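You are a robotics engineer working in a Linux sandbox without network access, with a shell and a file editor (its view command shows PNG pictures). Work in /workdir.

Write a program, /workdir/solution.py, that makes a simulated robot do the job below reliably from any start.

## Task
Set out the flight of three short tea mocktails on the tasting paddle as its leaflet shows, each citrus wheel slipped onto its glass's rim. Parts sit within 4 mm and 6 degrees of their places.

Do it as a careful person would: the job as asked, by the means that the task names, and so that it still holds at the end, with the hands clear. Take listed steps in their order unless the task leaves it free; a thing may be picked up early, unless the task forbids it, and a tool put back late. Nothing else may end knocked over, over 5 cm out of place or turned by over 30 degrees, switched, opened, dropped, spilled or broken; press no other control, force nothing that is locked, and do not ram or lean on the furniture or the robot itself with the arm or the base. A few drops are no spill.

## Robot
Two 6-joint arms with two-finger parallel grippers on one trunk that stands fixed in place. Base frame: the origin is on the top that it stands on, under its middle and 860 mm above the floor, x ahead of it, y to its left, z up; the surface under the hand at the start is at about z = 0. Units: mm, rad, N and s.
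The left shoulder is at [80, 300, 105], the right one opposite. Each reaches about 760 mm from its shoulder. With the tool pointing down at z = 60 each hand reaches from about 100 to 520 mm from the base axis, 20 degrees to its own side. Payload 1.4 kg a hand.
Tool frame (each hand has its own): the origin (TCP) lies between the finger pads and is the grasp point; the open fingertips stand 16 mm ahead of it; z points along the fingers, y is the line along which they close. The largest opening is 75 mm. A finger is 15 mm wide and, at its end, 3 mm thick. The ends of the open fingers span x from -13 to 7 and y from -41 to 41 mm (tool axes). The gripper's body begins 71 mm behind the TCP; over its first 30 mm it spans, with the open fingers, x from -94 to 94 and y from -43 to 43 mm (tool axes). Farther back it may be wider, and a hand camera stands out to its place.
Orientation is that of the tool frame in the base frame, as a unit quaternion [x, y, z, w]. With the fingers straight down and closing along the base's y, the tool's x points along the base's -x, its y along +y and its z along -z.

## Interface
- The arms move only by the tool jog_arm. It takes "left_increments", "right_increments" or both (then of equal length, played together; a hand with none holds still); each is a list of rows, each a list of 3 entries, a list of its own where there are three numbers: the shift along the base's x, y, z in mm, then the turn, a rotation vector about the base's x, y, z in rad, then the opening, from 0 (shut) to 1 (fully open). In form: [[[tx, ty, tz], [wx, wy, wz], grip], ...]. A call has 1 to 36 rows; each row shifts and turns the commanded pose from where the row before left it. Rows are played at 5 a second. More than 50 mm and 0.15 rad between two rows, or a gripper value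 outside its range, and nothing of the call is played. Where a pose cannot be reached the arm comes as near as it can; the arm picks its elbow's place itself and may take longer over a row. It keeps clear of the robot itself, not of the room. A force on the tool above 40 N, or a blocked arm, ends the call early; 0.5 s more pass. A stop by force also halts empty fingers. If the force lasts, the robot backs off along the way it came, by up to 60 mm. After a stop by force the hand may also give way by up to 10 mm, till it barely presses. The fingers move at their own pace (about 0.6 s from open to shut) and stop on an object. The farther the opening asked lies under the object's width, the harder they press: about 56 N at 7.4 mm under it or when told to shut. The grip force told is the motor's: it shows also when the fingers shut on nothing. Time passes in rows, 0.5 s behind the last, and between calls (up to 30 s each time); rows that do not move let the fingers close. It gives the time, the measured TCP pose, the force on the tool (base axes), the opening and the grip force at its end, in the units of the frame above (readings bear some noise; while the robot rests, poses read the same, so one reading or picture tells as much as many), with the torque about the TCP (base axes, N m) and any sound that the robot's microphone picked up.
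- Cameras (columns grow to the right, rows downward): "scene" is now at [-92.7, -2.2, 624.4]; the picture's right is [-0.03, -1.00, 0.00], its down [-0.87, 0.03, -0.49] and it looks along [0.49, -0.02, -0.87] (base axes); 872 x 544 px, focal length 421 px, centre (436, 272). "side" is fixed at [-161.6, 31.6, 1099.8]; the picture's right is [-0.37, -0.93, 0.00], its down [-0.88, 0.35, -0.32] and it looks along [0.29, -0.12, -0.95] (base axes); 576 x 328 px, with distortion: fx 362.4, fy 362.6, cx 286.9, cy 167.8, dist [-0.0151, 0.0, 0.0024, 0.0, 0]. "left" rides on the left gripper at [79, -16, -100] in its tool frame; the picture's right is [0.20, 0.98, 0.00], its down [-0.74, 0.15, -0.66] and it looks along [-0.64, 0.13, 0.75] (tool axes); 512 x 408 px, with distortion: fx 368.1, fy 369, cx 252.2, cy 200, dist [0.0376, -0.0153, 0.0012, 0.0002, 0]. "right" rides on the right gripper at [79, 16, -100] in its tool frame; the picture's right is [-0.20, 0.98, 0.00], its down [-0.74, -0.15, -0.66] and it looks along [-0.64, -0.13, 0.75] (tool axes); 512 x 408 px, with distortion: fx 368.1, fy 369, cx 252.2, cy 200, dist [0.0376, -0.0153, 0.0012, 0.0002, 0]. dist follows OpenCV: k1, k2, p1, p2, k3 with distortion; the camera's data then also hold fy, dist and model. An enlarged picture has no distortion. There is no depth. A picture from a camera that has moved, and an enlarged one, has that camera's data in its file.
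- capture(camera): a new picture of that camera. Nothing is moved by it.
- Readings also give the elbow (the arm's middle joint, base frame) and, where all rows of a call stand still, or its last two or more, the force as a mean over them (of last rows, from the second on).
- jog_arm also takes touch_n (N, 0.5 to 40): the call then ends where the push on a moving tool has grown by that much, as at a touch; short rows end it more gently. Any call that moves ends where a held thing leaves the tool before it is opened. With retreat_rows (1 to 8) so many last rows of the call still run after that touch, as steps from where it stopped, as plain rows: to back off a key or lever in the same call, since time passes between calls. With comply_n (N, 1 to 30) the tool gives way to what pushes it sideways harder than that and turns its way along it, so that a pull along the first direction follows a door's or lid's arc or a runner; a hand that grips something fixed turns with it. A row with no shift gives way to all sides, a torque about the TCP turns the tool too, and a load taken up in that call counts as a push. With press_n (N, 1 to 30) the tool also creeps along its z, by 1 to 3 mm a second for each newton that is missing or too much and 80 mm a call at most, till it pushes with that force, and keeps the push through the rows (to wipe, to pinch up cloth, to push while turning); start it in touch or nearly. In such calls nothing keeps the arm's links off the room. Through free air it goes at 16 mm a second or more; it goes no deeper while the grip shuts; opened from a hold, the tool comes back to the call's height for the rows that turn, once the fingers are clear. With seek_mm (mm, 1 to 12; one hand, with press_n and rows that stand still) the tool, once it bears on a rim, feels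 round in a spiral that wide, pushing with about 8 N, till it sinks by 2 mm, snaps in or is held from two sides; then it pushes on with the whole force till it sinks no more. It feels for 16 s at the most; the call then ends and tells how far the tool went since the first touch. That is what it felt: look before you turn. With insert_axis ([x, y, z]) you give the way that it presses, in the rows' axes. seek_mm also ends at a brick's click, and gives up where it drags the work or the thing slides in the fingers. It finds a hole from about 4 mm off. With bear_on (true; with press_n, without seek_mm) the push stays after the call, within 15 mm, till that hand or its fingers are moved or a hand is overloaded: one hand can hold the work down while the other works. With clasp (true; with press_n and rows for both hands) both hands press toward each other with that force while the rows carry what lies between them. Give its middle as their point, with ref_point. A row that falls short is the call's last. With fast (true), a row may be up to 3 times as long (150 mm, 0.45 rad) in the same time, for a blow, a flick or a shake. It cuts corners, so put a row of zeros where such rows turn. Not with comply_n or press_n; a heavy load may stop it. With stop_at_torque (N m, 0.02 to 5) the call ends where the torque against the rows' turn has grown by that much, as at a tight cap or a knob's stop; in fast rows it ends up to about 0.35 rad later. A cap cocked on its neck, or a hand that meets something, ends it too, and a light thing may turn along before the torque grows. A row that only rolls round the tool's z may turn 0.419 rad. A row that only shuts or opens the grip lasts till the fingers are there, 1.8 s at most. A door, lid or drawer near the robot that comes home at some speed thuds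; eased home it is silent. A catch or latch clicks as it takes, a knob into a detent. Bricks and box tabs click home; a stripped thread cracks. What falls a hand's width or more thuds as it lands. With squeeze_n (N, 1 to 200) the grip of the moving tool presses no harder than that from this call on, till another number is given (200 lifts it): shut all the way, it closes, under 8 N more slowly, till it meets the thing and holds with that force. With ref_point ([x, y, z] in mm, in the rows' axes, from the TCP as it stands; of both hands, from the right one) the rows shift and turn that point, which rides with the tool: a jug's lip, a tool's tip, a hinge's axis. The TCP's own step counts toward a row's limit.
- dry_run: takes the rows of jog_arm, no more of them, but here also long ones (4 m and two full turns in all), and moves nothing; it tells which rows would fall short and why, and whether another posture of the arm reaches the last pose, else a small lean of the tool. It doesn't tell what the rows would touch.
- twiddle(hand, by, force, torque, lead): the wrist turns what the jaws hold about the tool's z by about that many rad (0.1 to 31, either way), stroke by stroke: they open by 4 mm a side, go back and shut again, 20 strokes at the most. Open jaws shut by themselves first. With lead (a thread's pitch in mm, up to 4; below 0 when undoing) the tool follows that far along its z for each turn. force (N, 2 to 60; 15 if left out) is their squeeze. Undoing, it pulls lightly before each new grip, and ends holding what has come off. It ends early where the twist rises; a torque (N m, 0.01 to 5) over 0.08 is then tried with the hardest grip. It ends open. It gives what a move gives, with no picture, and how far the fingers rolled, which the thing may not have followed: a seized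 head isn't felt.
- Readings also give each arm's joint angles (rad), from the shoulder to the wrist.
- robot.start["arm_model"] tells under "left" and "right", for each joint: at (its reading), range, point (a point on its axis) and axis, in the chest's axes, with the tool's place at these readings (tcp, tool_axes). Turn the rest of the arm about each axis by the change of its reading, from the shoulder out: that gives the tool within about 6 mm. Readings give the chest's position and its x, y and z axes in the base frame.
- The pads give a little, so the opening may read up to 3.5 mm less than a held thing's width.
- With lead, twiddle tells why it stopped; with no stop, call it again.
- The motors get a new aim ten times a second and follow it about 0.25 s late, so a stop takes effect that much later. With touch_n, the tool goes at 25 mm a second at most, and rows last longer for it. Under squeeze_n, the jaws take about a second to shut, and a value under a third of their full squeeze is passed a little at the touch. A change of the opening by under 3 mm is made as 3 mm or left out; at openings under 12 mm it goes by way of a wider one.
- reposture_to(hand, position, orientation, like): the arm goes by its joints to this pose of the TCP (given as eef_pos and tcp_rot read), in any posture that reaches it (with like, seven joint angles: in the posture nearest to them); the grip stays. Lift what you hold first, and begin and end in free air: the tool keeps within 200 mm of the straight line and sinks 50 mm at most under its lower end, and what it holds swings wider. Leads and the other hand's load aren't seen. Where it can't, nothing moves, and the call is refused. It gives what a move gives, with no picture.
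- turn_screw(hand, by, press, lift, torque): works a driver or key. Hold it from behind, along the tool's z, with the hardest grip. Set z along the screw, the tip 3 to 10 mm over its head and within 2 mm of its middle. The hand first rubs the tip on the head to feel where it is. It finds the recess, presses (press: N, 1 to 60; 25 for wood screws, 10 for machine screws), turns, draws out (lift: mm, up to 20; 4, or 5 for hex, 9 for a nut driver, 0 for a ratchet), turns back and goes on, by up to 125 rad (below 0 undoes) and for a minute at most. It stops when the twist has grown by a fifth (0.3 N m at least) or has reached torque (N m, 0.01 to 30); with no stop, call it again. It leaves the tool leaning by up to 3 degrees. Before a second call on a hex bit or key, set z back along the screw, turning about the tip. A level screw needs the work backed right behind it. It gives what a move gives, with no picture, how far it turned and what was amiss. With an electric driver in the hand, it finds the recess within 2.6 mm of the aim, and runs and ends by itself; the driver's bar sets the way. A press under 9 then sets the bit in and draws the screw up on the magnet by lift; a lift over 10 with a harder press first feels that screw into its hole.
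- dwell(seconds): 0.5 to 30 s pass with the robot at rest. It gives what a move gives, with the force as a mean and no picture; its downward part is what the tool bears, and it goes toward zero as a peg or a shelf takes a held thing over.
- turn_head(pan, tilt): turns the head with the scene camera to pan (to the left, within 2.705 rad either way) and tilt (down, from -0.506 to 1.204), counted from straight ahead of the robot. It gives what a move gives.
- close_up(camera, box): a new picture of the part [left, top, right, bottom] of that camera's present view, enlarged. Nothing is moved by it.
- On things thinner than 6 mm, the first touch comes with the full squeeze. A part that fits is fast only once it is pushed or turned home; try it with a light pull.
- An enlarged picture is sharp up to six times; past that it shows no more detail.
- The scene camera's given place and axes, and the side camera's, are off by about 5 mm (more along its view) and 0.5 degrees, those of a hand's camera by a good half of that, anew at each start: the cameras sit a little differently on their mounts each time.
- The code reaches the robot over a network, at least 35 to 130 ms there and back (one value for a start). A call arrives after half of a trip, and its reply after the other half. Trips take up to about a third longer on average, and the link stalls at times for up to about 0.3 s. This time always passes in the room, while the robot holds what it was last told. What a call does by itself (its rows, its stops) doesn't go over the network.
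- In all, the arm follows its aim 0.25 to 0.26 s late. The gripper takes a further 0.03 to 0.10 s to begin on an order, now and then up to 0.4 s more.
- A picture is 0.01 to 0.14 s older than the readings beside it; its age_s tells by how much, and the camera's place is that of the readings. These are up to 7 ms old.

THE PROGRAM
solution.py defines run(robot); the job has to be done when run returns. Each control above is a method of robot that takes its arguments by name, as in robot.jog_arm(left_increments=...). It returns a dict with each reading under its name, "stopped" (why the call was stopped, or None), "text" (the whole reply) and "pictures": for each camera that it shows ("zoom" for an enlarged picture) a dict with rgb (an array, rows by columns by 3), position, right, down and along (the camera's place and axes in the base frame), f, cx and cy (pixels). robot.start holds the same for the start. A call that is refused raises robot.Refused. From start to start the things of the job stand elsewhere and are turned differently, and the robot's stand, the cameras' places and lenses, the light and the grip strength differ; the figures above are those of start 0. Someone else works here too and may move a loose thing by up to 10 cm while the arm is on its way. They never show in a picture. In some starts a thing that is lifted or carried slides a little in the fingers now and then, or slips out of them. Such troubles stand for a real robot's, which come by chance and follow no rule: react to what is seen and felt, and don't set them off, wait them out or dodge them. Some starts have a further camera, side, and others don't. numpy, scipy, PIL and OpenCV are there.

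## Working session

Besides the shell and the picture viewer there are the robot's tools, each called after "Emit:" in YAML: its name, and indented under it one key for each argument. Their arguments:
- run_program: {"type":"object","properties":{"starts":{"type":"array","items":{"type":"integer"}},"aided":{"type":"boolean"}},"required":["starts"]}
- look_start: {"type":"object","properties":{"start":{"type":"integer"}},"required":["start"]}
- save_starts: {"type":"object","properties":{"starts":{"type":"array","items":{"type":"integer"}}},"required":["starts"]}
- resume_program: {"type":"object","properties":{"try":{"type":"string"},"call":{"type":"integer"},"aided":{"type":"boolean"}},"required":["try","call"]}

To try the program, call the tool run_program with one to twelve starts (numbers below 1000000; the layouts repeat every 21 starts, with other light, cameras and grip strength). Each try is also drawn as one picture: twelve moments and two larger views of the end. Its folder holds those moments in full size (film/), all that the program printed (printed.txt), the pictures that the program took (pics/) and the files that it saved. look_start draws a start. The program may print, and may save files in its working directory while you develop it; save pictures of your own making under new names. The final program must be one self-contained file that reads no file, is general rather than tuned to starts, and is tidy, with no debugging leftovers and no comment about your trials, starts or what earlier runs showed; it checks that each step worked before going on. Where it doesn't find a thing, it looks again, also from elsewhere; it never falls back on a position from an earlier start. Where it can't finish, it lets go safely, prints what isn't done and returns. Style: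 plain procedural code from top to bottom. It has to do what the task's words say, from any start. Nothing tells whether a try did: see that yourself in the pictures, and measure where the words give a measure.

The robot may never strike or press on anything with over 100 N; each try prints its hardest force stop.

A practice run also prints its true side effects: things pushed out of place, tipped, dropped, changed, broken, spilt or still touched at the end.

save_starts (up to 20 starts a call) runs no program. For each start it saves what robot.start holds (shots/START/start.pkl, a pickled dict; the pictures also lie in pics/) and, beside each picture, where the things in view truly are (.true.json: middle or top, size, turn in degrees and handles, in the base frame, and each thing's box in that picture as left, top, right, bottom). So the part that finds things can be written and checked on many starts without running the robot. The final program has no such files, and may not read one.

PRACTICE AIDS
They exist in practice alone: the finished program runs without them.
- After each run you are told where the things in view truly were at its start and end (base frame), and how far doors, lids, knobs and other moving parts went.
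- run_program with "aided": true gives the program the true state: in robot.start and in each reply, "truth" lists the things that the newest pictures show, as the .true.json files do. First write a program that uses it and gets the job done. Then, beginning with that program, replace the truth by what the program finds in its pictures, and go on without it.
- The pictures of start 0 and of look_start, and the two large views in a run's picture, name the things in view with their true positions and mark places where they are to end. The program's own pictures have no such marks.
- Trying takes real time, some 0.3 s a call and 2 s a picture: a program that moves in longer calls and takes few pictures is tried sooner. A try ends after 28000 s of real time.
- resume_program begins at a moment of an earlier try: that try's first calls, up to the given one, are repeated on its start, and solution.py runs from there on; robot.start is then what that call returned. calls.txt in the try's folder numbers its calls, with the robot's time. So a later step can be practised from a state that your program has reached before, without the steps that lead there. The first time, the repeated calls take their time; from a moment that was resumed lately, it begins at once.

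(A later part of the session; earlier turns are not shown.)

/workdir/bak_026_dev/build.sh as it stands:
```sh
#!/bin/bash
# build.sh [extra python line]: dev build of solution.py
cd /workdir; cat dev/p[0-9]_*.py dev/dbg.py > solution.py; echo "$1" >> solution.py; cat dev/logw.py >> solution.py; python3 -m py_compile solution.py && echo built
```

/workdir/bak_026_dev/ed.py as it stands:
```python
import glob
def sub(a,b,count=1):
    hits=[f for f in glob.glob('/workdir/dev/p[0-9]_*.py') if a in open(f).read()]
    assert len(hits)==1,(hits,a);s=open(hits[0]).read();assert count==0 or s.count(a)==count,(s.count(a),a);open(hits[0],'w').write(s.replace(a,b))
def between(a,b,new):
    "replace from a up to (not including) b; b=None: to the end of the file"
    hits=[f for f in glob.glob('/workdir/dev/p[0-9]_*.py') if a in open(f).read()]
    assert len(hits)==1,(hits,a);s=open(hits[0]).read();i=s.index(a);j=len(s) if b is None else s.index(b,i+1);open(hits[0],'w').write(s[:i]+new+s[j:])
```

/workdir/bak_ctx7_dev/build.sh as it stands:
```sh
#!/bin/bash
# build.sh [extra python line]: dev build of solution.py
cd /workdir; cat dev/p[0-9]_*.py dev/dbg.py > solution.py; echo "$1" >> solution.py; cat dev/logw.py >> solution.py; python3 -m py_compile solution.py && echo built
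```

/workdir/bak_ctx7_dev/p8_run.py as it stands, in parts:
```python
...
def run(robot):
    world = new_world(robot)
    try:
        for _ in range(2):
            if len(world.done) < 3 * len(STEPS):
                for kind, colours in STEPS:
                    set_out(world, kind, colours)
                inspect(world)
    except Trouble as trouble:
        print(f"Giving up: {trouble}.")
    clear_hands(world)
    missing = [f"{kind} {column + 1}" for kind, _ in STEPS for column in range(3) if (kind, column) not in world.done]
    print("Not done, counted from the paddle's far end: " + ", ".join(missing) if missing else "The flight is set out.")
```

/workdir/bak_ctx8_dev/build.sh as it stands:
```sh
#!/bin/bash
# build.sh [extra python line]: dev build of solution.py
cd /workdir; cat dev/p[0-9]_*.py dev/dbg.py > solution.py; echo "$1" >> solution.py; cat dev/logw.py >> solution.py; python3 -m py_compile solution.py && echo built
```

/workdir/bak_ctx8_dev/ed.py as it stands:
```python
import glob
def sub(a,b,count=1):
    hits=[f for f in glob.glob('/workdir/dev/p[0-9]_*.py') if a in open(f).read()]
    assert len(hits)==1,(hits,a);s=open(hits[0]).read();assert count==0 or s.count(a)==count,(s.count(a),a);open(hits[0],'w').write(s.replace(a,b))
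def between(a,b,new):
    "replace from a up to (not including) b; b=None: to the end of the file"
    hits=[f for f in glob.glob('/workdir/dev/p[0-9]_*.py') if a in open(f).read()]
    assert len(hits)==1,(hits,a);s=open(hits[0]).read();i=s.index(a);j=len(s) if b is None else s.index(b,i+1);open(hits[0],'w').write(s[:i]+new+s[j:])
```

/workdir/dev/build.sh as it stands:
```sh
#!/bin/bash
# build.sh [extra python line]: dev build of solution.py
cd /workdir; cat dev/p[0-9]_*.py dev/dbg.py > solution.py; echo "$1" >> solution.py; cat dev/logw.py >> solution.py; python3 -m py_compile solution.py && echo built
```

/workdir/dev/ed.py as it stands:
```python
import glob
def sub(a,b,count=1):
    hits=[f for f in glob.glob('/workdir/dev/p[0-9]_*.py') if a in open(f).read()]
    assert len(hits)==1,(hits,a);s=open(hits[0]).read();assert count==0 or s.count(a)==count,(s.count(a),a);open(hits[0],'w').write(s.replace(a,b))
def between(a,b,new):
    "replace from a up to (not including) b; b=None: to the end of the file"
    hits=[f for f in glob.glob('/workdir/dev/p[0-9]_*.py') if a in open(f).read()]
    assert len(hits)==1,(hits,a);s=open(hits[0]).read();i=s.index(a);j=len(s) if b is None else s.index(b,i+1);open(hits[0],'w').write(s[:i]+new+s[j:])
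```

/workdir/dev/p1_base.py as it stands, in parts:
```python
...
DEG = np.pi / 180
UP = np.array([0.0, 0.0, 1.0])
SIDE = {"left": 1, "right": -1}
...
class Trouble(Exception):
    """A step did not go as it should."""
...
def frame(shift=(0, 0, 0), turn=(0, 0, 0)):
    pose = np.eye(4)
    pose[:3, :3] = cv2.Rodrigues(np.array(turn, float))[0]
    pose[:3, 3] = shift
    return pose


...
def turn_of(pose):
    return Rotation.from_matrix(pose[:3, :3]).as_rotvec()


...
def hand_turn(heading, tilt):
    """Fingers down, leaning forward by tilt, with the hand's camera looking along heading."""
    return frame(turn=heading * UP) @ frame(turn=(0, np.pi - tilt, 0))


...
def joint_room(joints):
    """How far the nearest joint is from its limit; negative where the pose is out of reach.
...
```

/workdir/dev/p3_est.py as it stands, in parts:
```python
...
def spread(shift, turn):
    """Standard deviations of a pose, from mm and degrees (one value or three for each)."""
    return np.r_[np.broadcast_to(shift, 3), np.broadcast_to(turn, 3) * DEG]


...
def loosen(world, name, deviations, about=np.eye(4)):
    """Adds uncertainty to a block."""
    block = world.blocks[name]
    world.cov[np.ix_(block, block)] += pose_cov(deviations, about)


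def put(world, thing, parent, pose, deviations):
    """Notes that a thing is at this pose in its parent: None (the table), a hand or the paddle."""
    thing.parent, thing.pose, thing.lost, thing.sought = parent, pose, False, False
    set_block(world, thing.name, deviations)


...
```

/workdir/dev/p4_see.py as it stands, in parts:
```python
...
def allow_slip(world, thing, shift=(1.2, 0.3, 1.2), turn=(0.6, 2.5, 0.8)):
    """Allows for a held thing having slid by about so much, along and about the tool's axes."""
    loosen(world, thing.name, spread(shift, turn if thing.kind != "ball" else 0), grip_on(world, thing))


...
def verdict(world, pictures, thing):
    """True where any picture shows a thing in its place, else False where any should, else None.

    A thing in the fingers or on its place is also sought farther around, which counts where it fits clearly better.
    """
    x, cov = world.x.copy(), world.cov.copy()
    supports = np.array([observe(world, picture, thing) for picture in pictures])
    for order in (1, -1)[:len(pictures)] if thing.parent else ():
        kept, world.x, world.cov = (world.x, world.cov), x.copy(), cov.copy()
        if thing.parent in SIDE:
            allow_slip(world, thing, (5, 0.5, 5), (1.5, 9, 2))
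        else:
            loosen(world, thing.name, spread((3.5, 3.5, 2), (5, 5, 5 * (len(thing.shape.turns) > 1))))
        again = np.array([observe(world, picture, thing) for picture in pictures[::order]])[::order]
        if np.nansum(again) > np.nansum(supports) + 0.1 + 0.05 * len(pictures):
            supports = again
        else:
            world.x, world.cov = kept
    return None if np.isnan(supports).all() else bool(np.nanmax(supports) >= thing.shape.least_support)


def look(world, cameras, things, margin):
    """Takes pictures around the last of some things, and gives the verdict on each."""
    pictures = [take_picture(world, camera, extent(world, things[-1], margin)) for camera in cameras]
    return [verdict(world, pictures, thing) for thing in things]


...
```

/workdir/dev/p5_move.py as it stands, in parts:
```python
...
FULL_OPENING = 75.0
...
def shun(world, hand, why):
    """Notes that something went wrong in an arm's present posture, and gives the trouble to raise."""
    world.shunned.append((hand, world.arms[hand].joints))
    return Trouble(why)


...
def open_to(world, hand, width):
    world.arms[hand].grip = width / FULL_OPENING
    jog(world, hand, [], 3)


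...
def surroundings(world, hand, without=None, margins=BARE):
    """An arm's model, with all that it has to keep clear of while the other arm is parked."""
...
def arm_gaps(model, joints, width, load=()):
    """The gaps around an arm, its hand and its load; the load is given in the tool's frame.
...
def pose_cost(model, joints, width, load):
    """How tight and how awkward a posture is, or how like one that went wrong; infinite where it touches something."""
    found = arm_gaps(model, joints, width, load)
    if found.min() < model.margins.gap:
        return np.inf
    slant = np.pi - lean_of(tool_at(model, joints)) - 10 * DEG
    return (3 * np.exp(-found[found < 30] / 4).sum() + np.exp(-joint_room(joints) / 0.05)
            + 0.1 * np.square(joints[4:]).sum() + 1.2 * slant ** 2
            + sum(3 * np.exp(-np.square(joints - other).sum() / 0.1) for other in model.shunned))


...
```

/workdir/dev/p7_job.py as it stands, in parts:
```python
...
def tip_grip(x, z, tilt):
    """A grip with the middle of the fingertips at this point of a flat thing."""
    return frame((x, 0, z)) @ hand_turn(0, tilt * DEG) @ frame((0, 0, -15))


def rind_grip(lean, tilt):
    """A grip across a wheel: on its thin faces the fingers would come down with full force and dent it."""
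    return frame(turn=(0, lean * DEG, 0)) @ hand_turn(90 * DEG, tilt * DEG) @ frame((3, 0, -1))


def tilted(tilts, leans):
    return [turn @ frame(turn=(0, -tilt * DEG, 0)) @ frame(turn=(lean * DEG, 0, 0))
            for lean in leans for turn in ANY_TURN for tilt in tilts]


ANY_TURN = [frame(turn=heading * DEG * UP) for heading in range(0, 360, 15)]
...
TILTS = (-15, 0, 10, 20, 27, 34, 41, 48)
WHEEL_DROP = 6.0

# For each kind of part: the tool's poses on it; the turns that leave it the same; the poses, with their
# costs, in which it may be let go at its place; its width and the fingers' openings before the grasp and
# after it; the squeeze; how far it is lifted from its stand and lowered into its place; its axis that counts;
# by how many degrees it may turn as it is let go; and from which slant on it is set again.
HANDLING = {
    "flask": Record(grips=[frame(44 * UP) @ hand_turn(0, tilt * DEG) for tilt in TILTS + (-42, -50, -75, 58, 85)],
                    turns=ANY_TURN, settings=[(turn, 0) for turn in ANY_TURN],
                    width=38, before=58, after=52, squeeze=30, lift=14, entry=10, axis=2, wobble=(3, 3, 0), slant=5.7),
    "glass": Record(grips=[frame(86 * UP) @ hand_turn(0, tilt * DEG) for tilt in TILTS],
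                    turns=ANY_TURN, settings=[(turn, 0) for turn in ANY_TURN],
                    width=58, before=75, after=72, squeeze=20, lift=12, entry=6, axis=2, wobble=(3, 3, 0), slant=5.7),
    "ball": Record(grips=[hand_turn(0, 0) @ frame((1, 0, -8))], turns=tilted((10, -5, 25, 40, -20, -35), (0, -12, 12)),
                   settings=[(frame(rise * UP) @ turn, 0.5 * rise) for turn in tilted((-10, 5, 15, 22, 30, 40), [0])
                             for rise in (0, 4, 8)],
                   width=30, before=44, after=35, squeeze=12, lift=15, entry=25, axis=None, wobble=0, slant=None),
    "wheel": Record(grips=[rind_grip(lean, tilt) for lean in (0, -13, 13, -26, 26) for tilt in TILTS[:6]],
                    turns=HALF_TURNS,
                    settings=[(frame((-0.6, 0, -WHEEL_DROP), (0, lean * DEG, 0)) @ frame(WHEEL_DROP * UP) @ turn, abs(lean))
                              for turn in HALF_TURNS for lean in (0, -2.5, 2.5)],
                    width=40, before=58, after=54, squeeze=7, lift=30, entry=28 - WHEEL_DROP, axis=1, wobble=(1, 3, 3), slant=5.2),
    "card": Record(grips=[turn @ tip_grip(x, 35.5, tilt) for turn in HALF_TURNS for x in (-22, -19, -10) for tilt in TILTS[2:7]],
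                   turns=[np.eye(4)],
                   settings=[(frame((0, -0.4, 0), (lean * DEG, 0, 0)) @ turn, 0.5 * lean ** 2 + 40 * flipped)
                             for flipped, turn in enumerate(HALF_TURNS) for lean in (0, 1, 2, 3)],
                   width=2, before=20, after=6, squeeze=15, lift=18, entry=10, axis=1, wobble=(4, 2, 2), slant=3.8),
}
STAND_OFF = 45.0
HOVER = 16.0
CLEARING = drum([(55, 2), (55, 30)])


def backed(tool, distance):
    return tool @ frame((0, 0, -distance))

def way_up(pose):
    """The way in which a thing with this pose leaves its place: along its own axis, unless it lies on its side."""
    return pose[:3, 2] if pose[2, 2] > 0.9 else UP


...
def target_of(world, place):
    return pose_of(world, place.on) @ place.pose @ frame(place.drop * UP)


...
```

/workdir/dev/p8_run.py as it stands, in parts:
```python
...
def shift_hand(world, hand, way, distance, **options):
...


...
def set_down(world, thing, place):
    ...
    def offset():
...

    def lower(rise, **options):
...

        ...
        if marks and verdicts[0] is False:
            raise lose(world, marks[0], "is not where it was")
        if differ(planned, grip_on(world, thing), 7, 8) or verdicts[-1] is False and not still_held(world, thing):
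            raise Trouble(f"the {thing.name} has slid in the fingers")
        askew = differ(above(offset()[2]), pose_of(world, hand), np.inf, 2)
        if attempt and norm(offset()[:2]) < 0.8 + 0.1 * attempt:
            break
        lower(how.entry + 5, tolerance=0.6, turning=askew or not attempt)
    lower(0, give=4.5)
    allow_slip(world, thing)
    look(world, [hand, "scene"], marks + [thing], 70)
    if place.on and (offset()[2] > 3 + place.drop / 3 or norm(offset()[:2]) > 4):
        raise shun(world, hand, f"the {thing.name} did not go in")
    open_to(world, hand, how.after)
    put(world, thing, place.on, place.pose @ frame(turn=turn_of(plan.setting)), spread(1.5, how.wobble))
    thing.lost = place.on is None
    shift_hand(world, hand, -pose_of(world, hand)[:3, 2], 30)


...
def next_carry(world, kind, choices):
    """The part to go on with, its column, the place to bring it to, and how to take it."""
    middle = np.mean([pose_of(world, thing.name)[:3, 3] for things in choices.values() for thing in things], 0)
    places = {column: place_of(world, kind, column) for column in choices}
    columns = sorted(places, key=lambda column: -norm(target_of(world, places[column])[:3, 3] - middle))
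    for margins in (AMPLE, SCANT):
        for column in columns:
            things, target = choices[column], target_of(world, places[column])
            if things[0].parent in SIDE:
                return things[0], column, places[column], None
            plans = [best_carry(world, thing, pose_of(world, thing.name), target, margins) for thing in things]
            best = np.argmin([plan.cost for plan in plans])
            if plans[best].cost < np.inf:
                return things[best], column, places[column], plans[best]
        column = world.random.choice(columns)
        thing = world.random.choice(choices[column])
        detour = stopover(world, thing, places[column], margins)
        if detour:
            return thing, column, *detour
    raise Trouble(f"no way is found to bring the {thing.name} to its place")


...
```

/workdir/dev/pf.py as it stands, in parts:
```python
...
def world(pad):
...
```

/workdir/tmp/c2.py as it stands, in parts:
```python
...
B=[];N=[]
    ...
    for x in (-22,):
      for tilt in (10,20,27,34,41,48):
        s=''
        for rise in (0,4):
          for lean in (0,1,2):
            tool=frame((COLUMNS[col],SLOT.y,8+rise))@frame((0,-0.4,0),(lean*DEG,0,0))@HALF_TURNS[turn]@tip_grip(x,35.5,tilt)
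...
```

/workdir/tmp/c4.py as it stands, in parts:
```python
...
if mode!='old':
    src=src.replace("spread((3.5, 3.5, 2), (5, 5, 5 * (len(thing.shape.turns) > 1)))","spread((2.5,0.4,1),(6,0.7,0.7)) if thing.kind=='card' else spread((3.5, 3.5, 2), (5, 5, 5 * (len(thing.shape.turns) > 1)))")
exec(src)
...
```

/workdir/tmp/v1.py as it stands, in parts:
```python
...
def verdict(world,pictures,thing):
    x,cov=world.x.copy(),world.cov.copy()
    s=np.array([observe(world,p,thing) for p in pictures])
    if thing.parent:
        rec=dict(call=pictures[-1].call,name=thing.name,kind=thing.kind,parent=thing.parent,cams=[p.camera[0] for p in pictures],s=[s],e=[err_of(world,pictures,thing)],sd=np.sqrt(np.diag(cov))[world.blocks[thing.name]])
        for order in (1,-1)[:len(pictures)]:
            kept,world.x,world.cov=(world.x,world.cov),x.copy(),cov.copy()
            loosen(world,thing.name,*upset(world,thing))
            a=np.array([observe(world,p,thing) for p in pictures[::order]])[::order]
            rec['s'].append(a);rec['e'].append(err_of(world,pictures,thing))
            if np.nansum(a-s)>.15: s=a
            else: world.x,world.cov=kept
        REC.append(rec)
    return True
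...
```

```bash
cd /workdir && cat > tmp/e29.py <<'E'
from ed import *
sub("WHEEL_DROP = 6.0","WHEEL_DROP = 9.5")
between("# For each kind of part: the tool's poses","STAND_OFF = 45.0",'''# For each kind of part: the tool's poses on it; the turns that leave it the same; the poses, with their
# costs, in which it may be let go at its place; its width and the fingers' least openings before the grasp
# and after it; the squeeze; how far it is lifted from its stand and lowered into its place; its axis that
# counts; how far it may shift and turn as it is let go; and from which slant on it is set again.
HANDLING = {
    "flask": Record(grips=[frame(44 * UP) @ hand_turn(0, tilt * DEG) for tilt in TILTS + (-42, -50, -75, 58, 85)],
                    turns=ANY_TURN, settings=[(turn, 0) for turn in ANY_TURN],
                    width=38, before=58, after=52, squeeze=30, lift=14, entry=10,
                    axis=2, wobble=spread(1.5, (3, 3, 0)), slant=5.7),
    "glass": Record(grips=[frame(86 * UP) @ hand_turn(0, tilt * DEG) for tilt in TILTS],
                    turns=ANY_TURN, settings=[(turn, 0) for turn in ANY_TURN],
                    width=58, before=75, after=72, squeeze=20, lift=12, entry=6,
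                    axis=2, wobble=spread(1.5, (3, 3, 0)), slant=5.7),
    "ball": Record(grips=[hand_turn(0, 0) @ frame((1, 0, -8))], turns=tilted((10, -5, 25, 40, -20, -35), (0, -12, 12)),
                   settings=[(frame(rise * UP) @ turn, 0.5 * rise) for turn in tilted((-10, 5, 15, 22, 30, 40), [0])
                             for rise in (0, 4, 8)],
                   width=30, before=44, after=35, squeeze=12, lift=15, entry=25,
                   axis=None, wobble=spread(1.5, 0), slant=None),
    "wheel": Record(grips=[rind_grip(lean, tilt) for lean in (0, -13, 13, -26, 26) for tilt in TILTS[:6]],
                    turns=HALF_TURNS,
                    settings=[(frame((-0.6, 0, -WHEEL_DROP), (0, lean * DEG, 0)) @ frame(WHEEL_DROP * UP) @ turn, abs(lean))
                              for turn in HALF_TURNS for lean in (0, -2.5, 2.5)],
                    width=40, before=58, after=54, squeeze=7, lift=30, entry=28 - WHEEL_DROP,
                    axis=1, wobble=spread(1.5, (1, 3, 3)), slant=5.2),
    "card": Record(grips=[turn @ tip_grip(x, 35.5, tilt) for turn in HALF_TURNS for x in (-22, -19, -10)
                          for tilt in (10, 20, 27, 31, 35, 41)],
                   turns=[np.eye(4)],
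                   settings=[(frame((0, -0.4, 0), (lean * DEG, 0, 0)) @ turn, 1.5 * lean + 40 * flipped)
                             for flipped, turn in enumerate(HALF_TURNS) for lean in (0, 1, 2, 3)],
                   width=2, before=15, after=6, squeeze=15, lift=18, entry=10,
                   axis=1, wobble=spread((1.5, 0.3, 0.3), (4, 0.5, 0.5)), slant=3.8),
}
''')
sub("return (3 * np.exp(-found[found < 30] / 4).sum() + np.exp(-joint_room(joints) / 0.05)\n            + 0.1",
    "return (3 * np.exp(-found[found < 30] / 4).sum() + 6 * np.exp(-found.min()) + np.exp(-joint_room(joints) / 0.05)\n            + 0.1")
between("    lower(0, give=4.5)\n","    thing.lost = place.on is None",'''    for _ in range(2):
        lower(0, give=4.5)
        allow_slip(world, thing)
        look(world, [hand, "scene"], marks + [thing], 70)
        held_up = offset()[2] > 3 + place.drop / 3
        if not held_up or norm(offset()[:2]) > 1.5:
            break
    if place.on and (held_up or norm(offset()[:2]) > 4):
        trouble = shun(world, hand, f"the {thing.name} did not go in")
        shift_hand(world, hand, way_up(target_of(world, place)), how.entry - offset()[2])
        raise trouble
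    room = arm_gaps(surroundings(world, hand), world.arms[hand].joints, how.after).min()
    open_to(world, hand, min(how.after + np.clip(2 * (room - 3.5), 0, 4), FULL_OPENING))
    put(world, thing, place.on, place.pose @ frame(turn=turn_of(plan.setting)), how.wobble)
''')
sub('''    raise Trouble(f"no way is found to bring the {thing.name} to its place")''',
'''    if thing.parent:
        world.done[kind, column] = thing.name
        raise Trouble(f"no way is found to take the {thing.name} again, so it stays as it is")
    raise Trouble(f"no way is found to bring the {thing.name} to its place")''')
sub('''        if thing.parent in SIDE:
            allow_slip(world, thing, (5, 0.5, 5), (1.5, 9, 2))
        else:
''','''        if thing.parent in SIDE:
            allow_slip(world, thing, (5, 0.5, 5), (1.5, 9, 2))
        elif thing.kind == "card":
            loosen(world, thing.name, spread((2.5, 0.4, 1), (6, 0.7, 0.7)))
        else:
''')
sub("spread((3.5, 3.5, 2), (5, 5, 5 * (len(thing.shape.turns) > 1)))",'spread((3.5, 3.5, 2), (5, 5, 5 * (thing.kind == "wheel")))')
E
PYTHONPATH=dev python tmp/e29.py && export OMP_NUM_THREADS=1 OPENBLAS_NUM_THREADS=1 && (timeout 570 python dev/mock.py 0 1 2 3 4 5 6 7 8 9 > tmp/m_a.txt 2>&1 & timeout 570 python dev/mock.py 10 11 12 13 14 15 16 17 18 19 > tmp/m_b.txt 2>&1; wait); cat tmp/m_a.txt tmp/m_b.txt
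```

```text
0 f0L0/1 (4s) f1R10/0 f2R10/0 g2L20/1 g1L10/1 g0L10/0 b2R10/20 b1L5/20 b0L5/20 w0R10/6 w1R20/13 w2R10/2 c0L41/9l0 c2R41/8l0 c1R27/13l3 66s 671
1 f0R10/0 f1R10/0 f2R10/0 g2R0/1 (20s) g1L20/1 g0L10/0 b2R5/20 b1L5/21 b0L10/21 w0R0/5 w1R0/6 w2R10/2 c2R35/10l0 c0L41/8l0 c1R27/13l3 82s 668
2 f0R15/2 f1R10/0 f2R15/1 g2L20/1 g1L10/0 g0L10/0 b2R5/20 b1L5/20 b0L10/20 w0R10/5 w1R0/5 w2R10/2 c0L41/9l0 c1R27/13l3 c2R41/8l0 62s 666
3 f0R10/0 f1R10/0 f2R10/0 g2R10/1 g1L20/1 g0L10/0 b2R5/20 b1L5/21 b0L10/20 w0R0/5 w1R0/5 w2R10/2 c0L41/8l0 c2R41/9l0 c1R27/14l3 66s 664
4 f0L10/0 f1R27/1 f2R10/0 g2L10/0 g1L10/0 g0L10/0 b2L5/20 b1L5/20 b0L5/20 w0R13/13 w1R10/6 w2R0/2 c2L20/15l3 c0L41/10l0 c1R31/13l2 60s 667
5 f0R42/5 f1R10/0 f2R10/0 g2L10/0 g1L10/0 g0L0/1 b2L5/20 b1L5/20 b0L37/26 w0R10/6 w1R0/6 w2R0/2 c0L41/9l0 c2R41/8l0 c1R27/13l3 62s 667
6 f0L27/1 f1R10/0 f2R10/0 g2R10/0 g1L10/0 g0L10/0 b2L5/21 b1L35/23 b0L35/24 w0R10/6 w1R0/5 w2R10/2 c0L41/9l0 c2R41/8l0 c1R27/13l3 55s 665
7 f0R42/7 f1R20/0 f2R10/0 g2L10/0 g1L20/1 g0L10/0 b2L5/20 b0L5/20 b1L5/20 w0R20/7 w1R0/6 w2R10/2 c2L20/15l3 c0L41/9l0 c1R27/13l3 66s 666
10 f0R10/0 f1R10/0 f2R10/0 g2R20/0 g1L20/1 g0L10/0 b2R5/20 b1L10/20 b0L10/21 w0R0/5 w1R0/5 w2R10/2 c0L41/9l0 c2R41/9l0 c1R27/13l3 61s 664
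11 f0L34/2 f1L15/2 f2R10/0 g2L10/0 g1L10/0 g0L10/1 b2L5/20 b1L5/20 b0L10/21 w0R34/9 w1R10/6 w2R10/2 c0L41/10l0 c2R41/8l0 c1R27/13l3 58s 668
12 f0R20/1 f1R10/0 f2R10/0 g2R20/0 g1L10/0 g0L10/0 b2R5/20 b1L10/20 b0L20/21 w0R0/5 w1R0/5 w2R10/2 c2R35/9l0 c0L41/8l0 c1R27/13l3 60s 664
13 f0R20/0 f1R10/0 f2R15/1 g2L20/1 g1L10/0 g0L10/0 b2R5/20 b1L5/20 b0L20/21 w0R0/5 w1R0/5 w2R10/2 c0L41/9l0 c2R41/9l0 c1R27/13l3 59s 669
14 f2R10/0 f1R10/0 f0R10/0 g0L41/4 g1L27/1 g2L10/0 b0R5/20 b1R40/22 b2L20/20 w2R20/9 w1R13/8 w0R10/5 c0R10/18l3 c1R20/55l3F c2L41/48l0F 46s 665
15 f0L20/1 f1R20/1 f2R10/0 g2L10/0 g1L20/1 g0L10/1 b2L5/20 b1L5/20 b0L5/20 w0R15/8 w1R10/6 w2R10/2 c0L41/10l0 c2L20/14l3 c1R27/13l3 49s 671
16 f0R10/0 f1R10/0 f2R10/0 g2R34/2 g1L20/1 g0L0/2 b2R5/20 b1L5/20 b0L10/21 w0R10/6 w1R0/5 w2R10/2 c0L41/9l0 c2R41/9l0 c1R27/13l3 64s 663
17 f0R20/0 f1R10/0 f2R10/0 g2R10/0 g1L10/0 g0L10/0 b2L5/21 b1L10/20 b0L20/20 w0R0/5 w1R0/5 w2R10/2 c0L41/9l0 c2R41/8l0 c1R27/13l3 53s 661
18 f0R41/3 f1R20/1 f2L10/1 g2L10/0 g1L10/0 g0L10/0 b2L5/20 b1L5/20 b0L20/22 w0R15/11 w1R10/6 w2R0/2 c2L20/14l3 c0L41/9l0 c1R31/14l2 64s 664
```

```bash
cd /workdir && export OMP_NUM_THREADS=1 OPENBLAS_NUM_THREADS=1; python tmp/c1.py 026 027 028 | cut -c1-150; sed -i 's/for tilt in (10,20,27,34,41,48)/for tilt in (20,27,31,35,41)/; s/for rise in (0,4)/for rise in (0,)/; s/for lean in (0,1,2)/for lean in (0,1,2,3)/' tmp/c2.py; python tmp/c2.py
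```

```text
026 23 r e+0.8 z0 t1>0000 | y e+2.1 z0 t2>0010 | g e+1.1 z0 t1>0000
026 33 g e+0.9 z0 t1>4000 | r e-1.0 z1 t1>0000 | y e+2.1 z0 t2>5455 | y e+1.4 z0 t2>1100
026 34 r e+1.4 z0 t1>1000 | g e+1.2 z0 t1>0000 | y e+1.5 z0 t1>0000
026 35 r e+3.2 z3 t3>4666 | r e+0.9 z3 t1>0444 | y e+3.4 z2 t3>4444 | y e+1.9 z1 t3>0200 | g e+0.9 z2 t1>0000
026 36 r e+1.8 z1 t2>0000 | g e+0.8 z1 t1>0000 | y e+1.9 z0 t1>0000
026 38 r e-0.8 z3 t1>0200 | g e+0.7 z0 t1>0100 | y e+2.5 z0 t3>0000
026 39 g e+1.9 z1 t2>0000 | r e+1.1 z1 t1>0000 | y e+2.1 z1 t3>2020
026 40 g e+4.3 z2 t4>5555 | g e+0.7 z0 t1>0000 | r e+1.4 z0 t2>0000 | y e+1.5 z1 t2>0000
027 42 r e+1.6 z0 t2>0000 | g e+1.2 z0 t2>1000 | y e+1.9 z0 t2>0000
027 43 g e+2.3 z0 t2>0010 | r e+1.6 z1 t2>0000 | y e+2.4 z2 t3>1020
027 44 r e+1.6 z2 t2>0000 | y e+0.9 z2 t2>0000 | g e+2.0 z1 t2>0000
027 45 r e+0.9 z0 t1>0000 | g e+0.1 z2 t1>0000 | y e+3.0 z1 t3>3334
027 46 
027 47 r e+1.3 z1 t2>0133 | g e+2.2 z0 t2>0000 | y e+2.4 z1 t3>0000
027 48 r e+1.6 z0 t1>0000 | g e+1.2 z1 t1>0000 | y e+2.2 z0 t2>0100
027 49 g e+1.8 z0 t2>0000 | r e+1.2 z0 t1>0000 | y e+2.1 z0 t3>1123
027 50 
027 51 g e+1.7 z1 t2>0000 | r e+1.1 z0 t1>0000 | y e+2.5 z0 t3>0000
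028 52 r e+0.9 z1 t1>0000 | g e+0.8 z0 t2>0334 | y e+0.9 z2 t2>0000
028 53 r e+1.0 z0 t1>0000 | g e+1.4 z2 t1>0000 | y e+2.8 z0 t3>2245 | y e+2.5 z1 t2>0000
028 54 g e+1.3 z1 t1>0015
028 55 r e+1.2 z1 t1>0000 | g e+1.4 z0 t2>0000 | y e+0.2 z2 t0>0000 G1
028 56 r e+3.5 z1 t4>7777 | r e+1.2 z2 t2>0666 | y e+3.6 z2 t4>3555 | y e+1.4 z1 t2>0000 | g e-1.1 z3 t2>0000
028 57 r e+1.1 z0 t1>0000 | g e+0.6 z0 t1>0000 | y e+1.8 z0 t2>0000
028 58 r e+1.6 z0 t1>0000 | g e+1.0 z0 t1>0000 | y e+2.4 z0 t3>1000
028 59 r e+1.1 z1 t1>0000 | g e+0.8 z1 t1>0000 | y e+2.2 z0 t2>0000
028 60 g e+2.2 z0 t3>0000 | r e+2.1 z0 t2>0110 | y e+1.6 z0 t2>0020
028 61 g e+2.8 z0 t3>1010 | g e+0.5 z0 t0>0000 | r e+2.1 z0 t2>0110 | y e+1.8 z0 t2>0000
028 63 r e+4.7 z0 t1>0000 | g e+1.9 z1 t2>0000 | y e+2.3 z1 t2>0020
028 67 g e+3.0 z0 t4>4444 | r e+0.5 z2 t2>0000 | y e+1.3 z2 t4>0000
col 1 turn 0 tilt 20  g1: 0.3 g1: 1.6 g1: 2.7 g1: 4.0 |
col 1 turn 0 tilt 27  w0:-1.4 w0: 0.4 w0: 2.2 w0: 4.0 |
col 1 turn 0 tilt 31  w0:-1.4 w0: 0.3 w0: 2.1 w0: 3.9 |
col 1 turn 0 tilt 35  w0:-1.4 w0: 0.3 w0: 2.0 g0: 3.5 |
col 1 turn 0 tilt 41  w0:-1.4 g0:-1.0 g0:-0.3 g0:-0.2 |
col 1 turn 1 tilt 20  g1: 0.3 g1: 1.6 g1: 2.7 g1: 4.0 |
col 1 turn 1 tilt 27  g1: 1.5 g1: 3.0 g1: 3.3 g1: 4.2 |
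col 1 turn 1 tilt 31  g1: 1.3 g1: 2.9 g1: 4.5 g1: 5.7 |
col 1 turn 1 tilt 35  g2: 2.2 g2: 3.0 g2: 3.7 g2: 3.5 |
col 1 turn 1 tilt 41  g2:-0.4 g2:-1.0 g2:-0.3 g2: 0.6 |
col 0 turn 0 tilt 20  g0: 0.3 g0: 1.6 g0: 2.7 g0: 4.0 |
col 0 turn 0 tilt 27  g0: 1.5 g0: 3.0 g0: 3.3 g0: 4.2 |
col 0 turn 0 tilt 31  g0: 1.3 g0: 2.9 g0: 4.5 g0: 5.7 |
col 0 turn 0 tilt 35  g0: 3.7 g0: 4.6 g0: 4.3 g0: 6.0 |
col 0 turn 0 tilt 41  g0: 5.8 g0: 6.1 g0: 6.8 g0: 7.8 |
col 0 turn 1 tilt 20  g0: 0.3 g0: 1.6 g0: 2.7 g0: 4.0 |
col 0 turn 1 tilt 27  g0: 1.5 g0: 3.0 g0: 3.3 g0: 4.2 |
col 0 turn 1 tilt 31  g0: 1.3 g0: 2.9 g0: 4.5 g0: 5.7 |
col 0 turn 1 tilt 35  g1: 2.2 g1: 3.0 g1: 3.7 g1: 3.5 |
col 0 turn 1 tilt 41  g1:-0.4 g1:-1.0 g1:-0.3 g1: 0.6 |
```

```bash
cd /workdir && cat > tmp/e30.py <<'E'
from ed import *
sub("turn, 1.5 * lean + 40 * flipped)","turn, lean ** 2 + 40 * flipped)")
E
PYTHONPATH=dev python tmp/e30.py && export OMP_NUM_THREADS=1 OPENBLAS_NUM_THREADS=1 && (timeout 570 python dev/mock.py 8 9 0 4 7 14 > tmp/m_a.txt 2>&1 & timeout 570 python dev/mock.py 19 20 11 15 18 1 > tmp/m_b.txt 2>&1; wait); cat tmp/m_a.txt tmp/m_b.txt | cut -c1-400
```

```text
8 f0R10/0 f1R10/0 f2R10/0 g2L34/2 g1L20/1 g0L10/0 b2R5/20 b1L5/21 b0R35/23 w0R0/5 w1R0/5 w2R10/2 c0R27/13l1 c1R27/13l1 c2R41/9l0 59s 666
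9 f0R10/0 f1R10/0 f2R10/0 g2R27/1 g1L20/1 g0L10/0 b2R5/20 b1L5/20 b0L5/20 w0R0/5 w1R0/5 w2R10/2 c2R35/10l0 c0L41/8l0 c1R27/13l1 68s 666
0 f0L0/1 f1R10/0 f2R10/0 g2L20/1 g1L10/1 g0L10/0 b2R10/20 b1L5/20 b0L5/20 w0R10/6 w1R20/13 w2R10/2 c0L41/9l0 c2R41/8l0 c1R27/13l1 66s 671
4 f0L10/0 f1R27/1 f2R10/0 g2L10/0 g1L10/0 g0L10/0 b2L5/20 b1L5/20 b0L5/20 w0R13/13 w1R10/6 w2R0/2 c2L20/17l2 c0L41/10l0 c1R31/13l1 53s 667
7 f0R42/7 f1R20/0 f2R10/0 g2L10/0 g1L20/1 g0L10/0 b2L5/20 b0L5/20 b1L5/20 w0R20/7 w1R0/6 w2R10/2 c2L20/17l2 c0L41/9l0 c1R27/12l1 53s 666
14 f2R10/0 f1R10/0 f0R10/0 g0L41/4 g1L27/1 g2L10/0 b0R5/20 b1R40/22 b2L20/20 w2R20/9 w1R13/8 w0R10/5 c0R10/20l2 c1R20/57l2F c2L41/48l0F 49s 665
19 f0R41/3 f1R27/2 f2R10/0 g2L10/0 g1L10/0 g0L10/0 b2L5/20 b1L5/20 b0L5/20 w0R15/11 w1R10/6 w2R10/2 c2L10/18l2 c0L35/11l0 c1R27/12l1 66s 663
Traceback (most recent call last):
  File "/workdir/dev/mock.py", line 61, in <module>
    out.clear();t0=time.time();R=Mock(pickle.load(open(f'/workdir/shots/{S}/start.pkl','rb')))
                                                  ~~~~^^^^^^^^^^^^^^^^^^^^^^^^^^^^^^^^^^^^^^
FileNotFoundError: [Errno 2] No such file or directory: '/workdir/shots/20/start.pkl'
```

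```bash
cd /workdir && bash dev/build.sh "TIME_LIMIT=2300" && rm -rf bak_029_dev && cp -r dev bak_029_dev
```

```text
built
```

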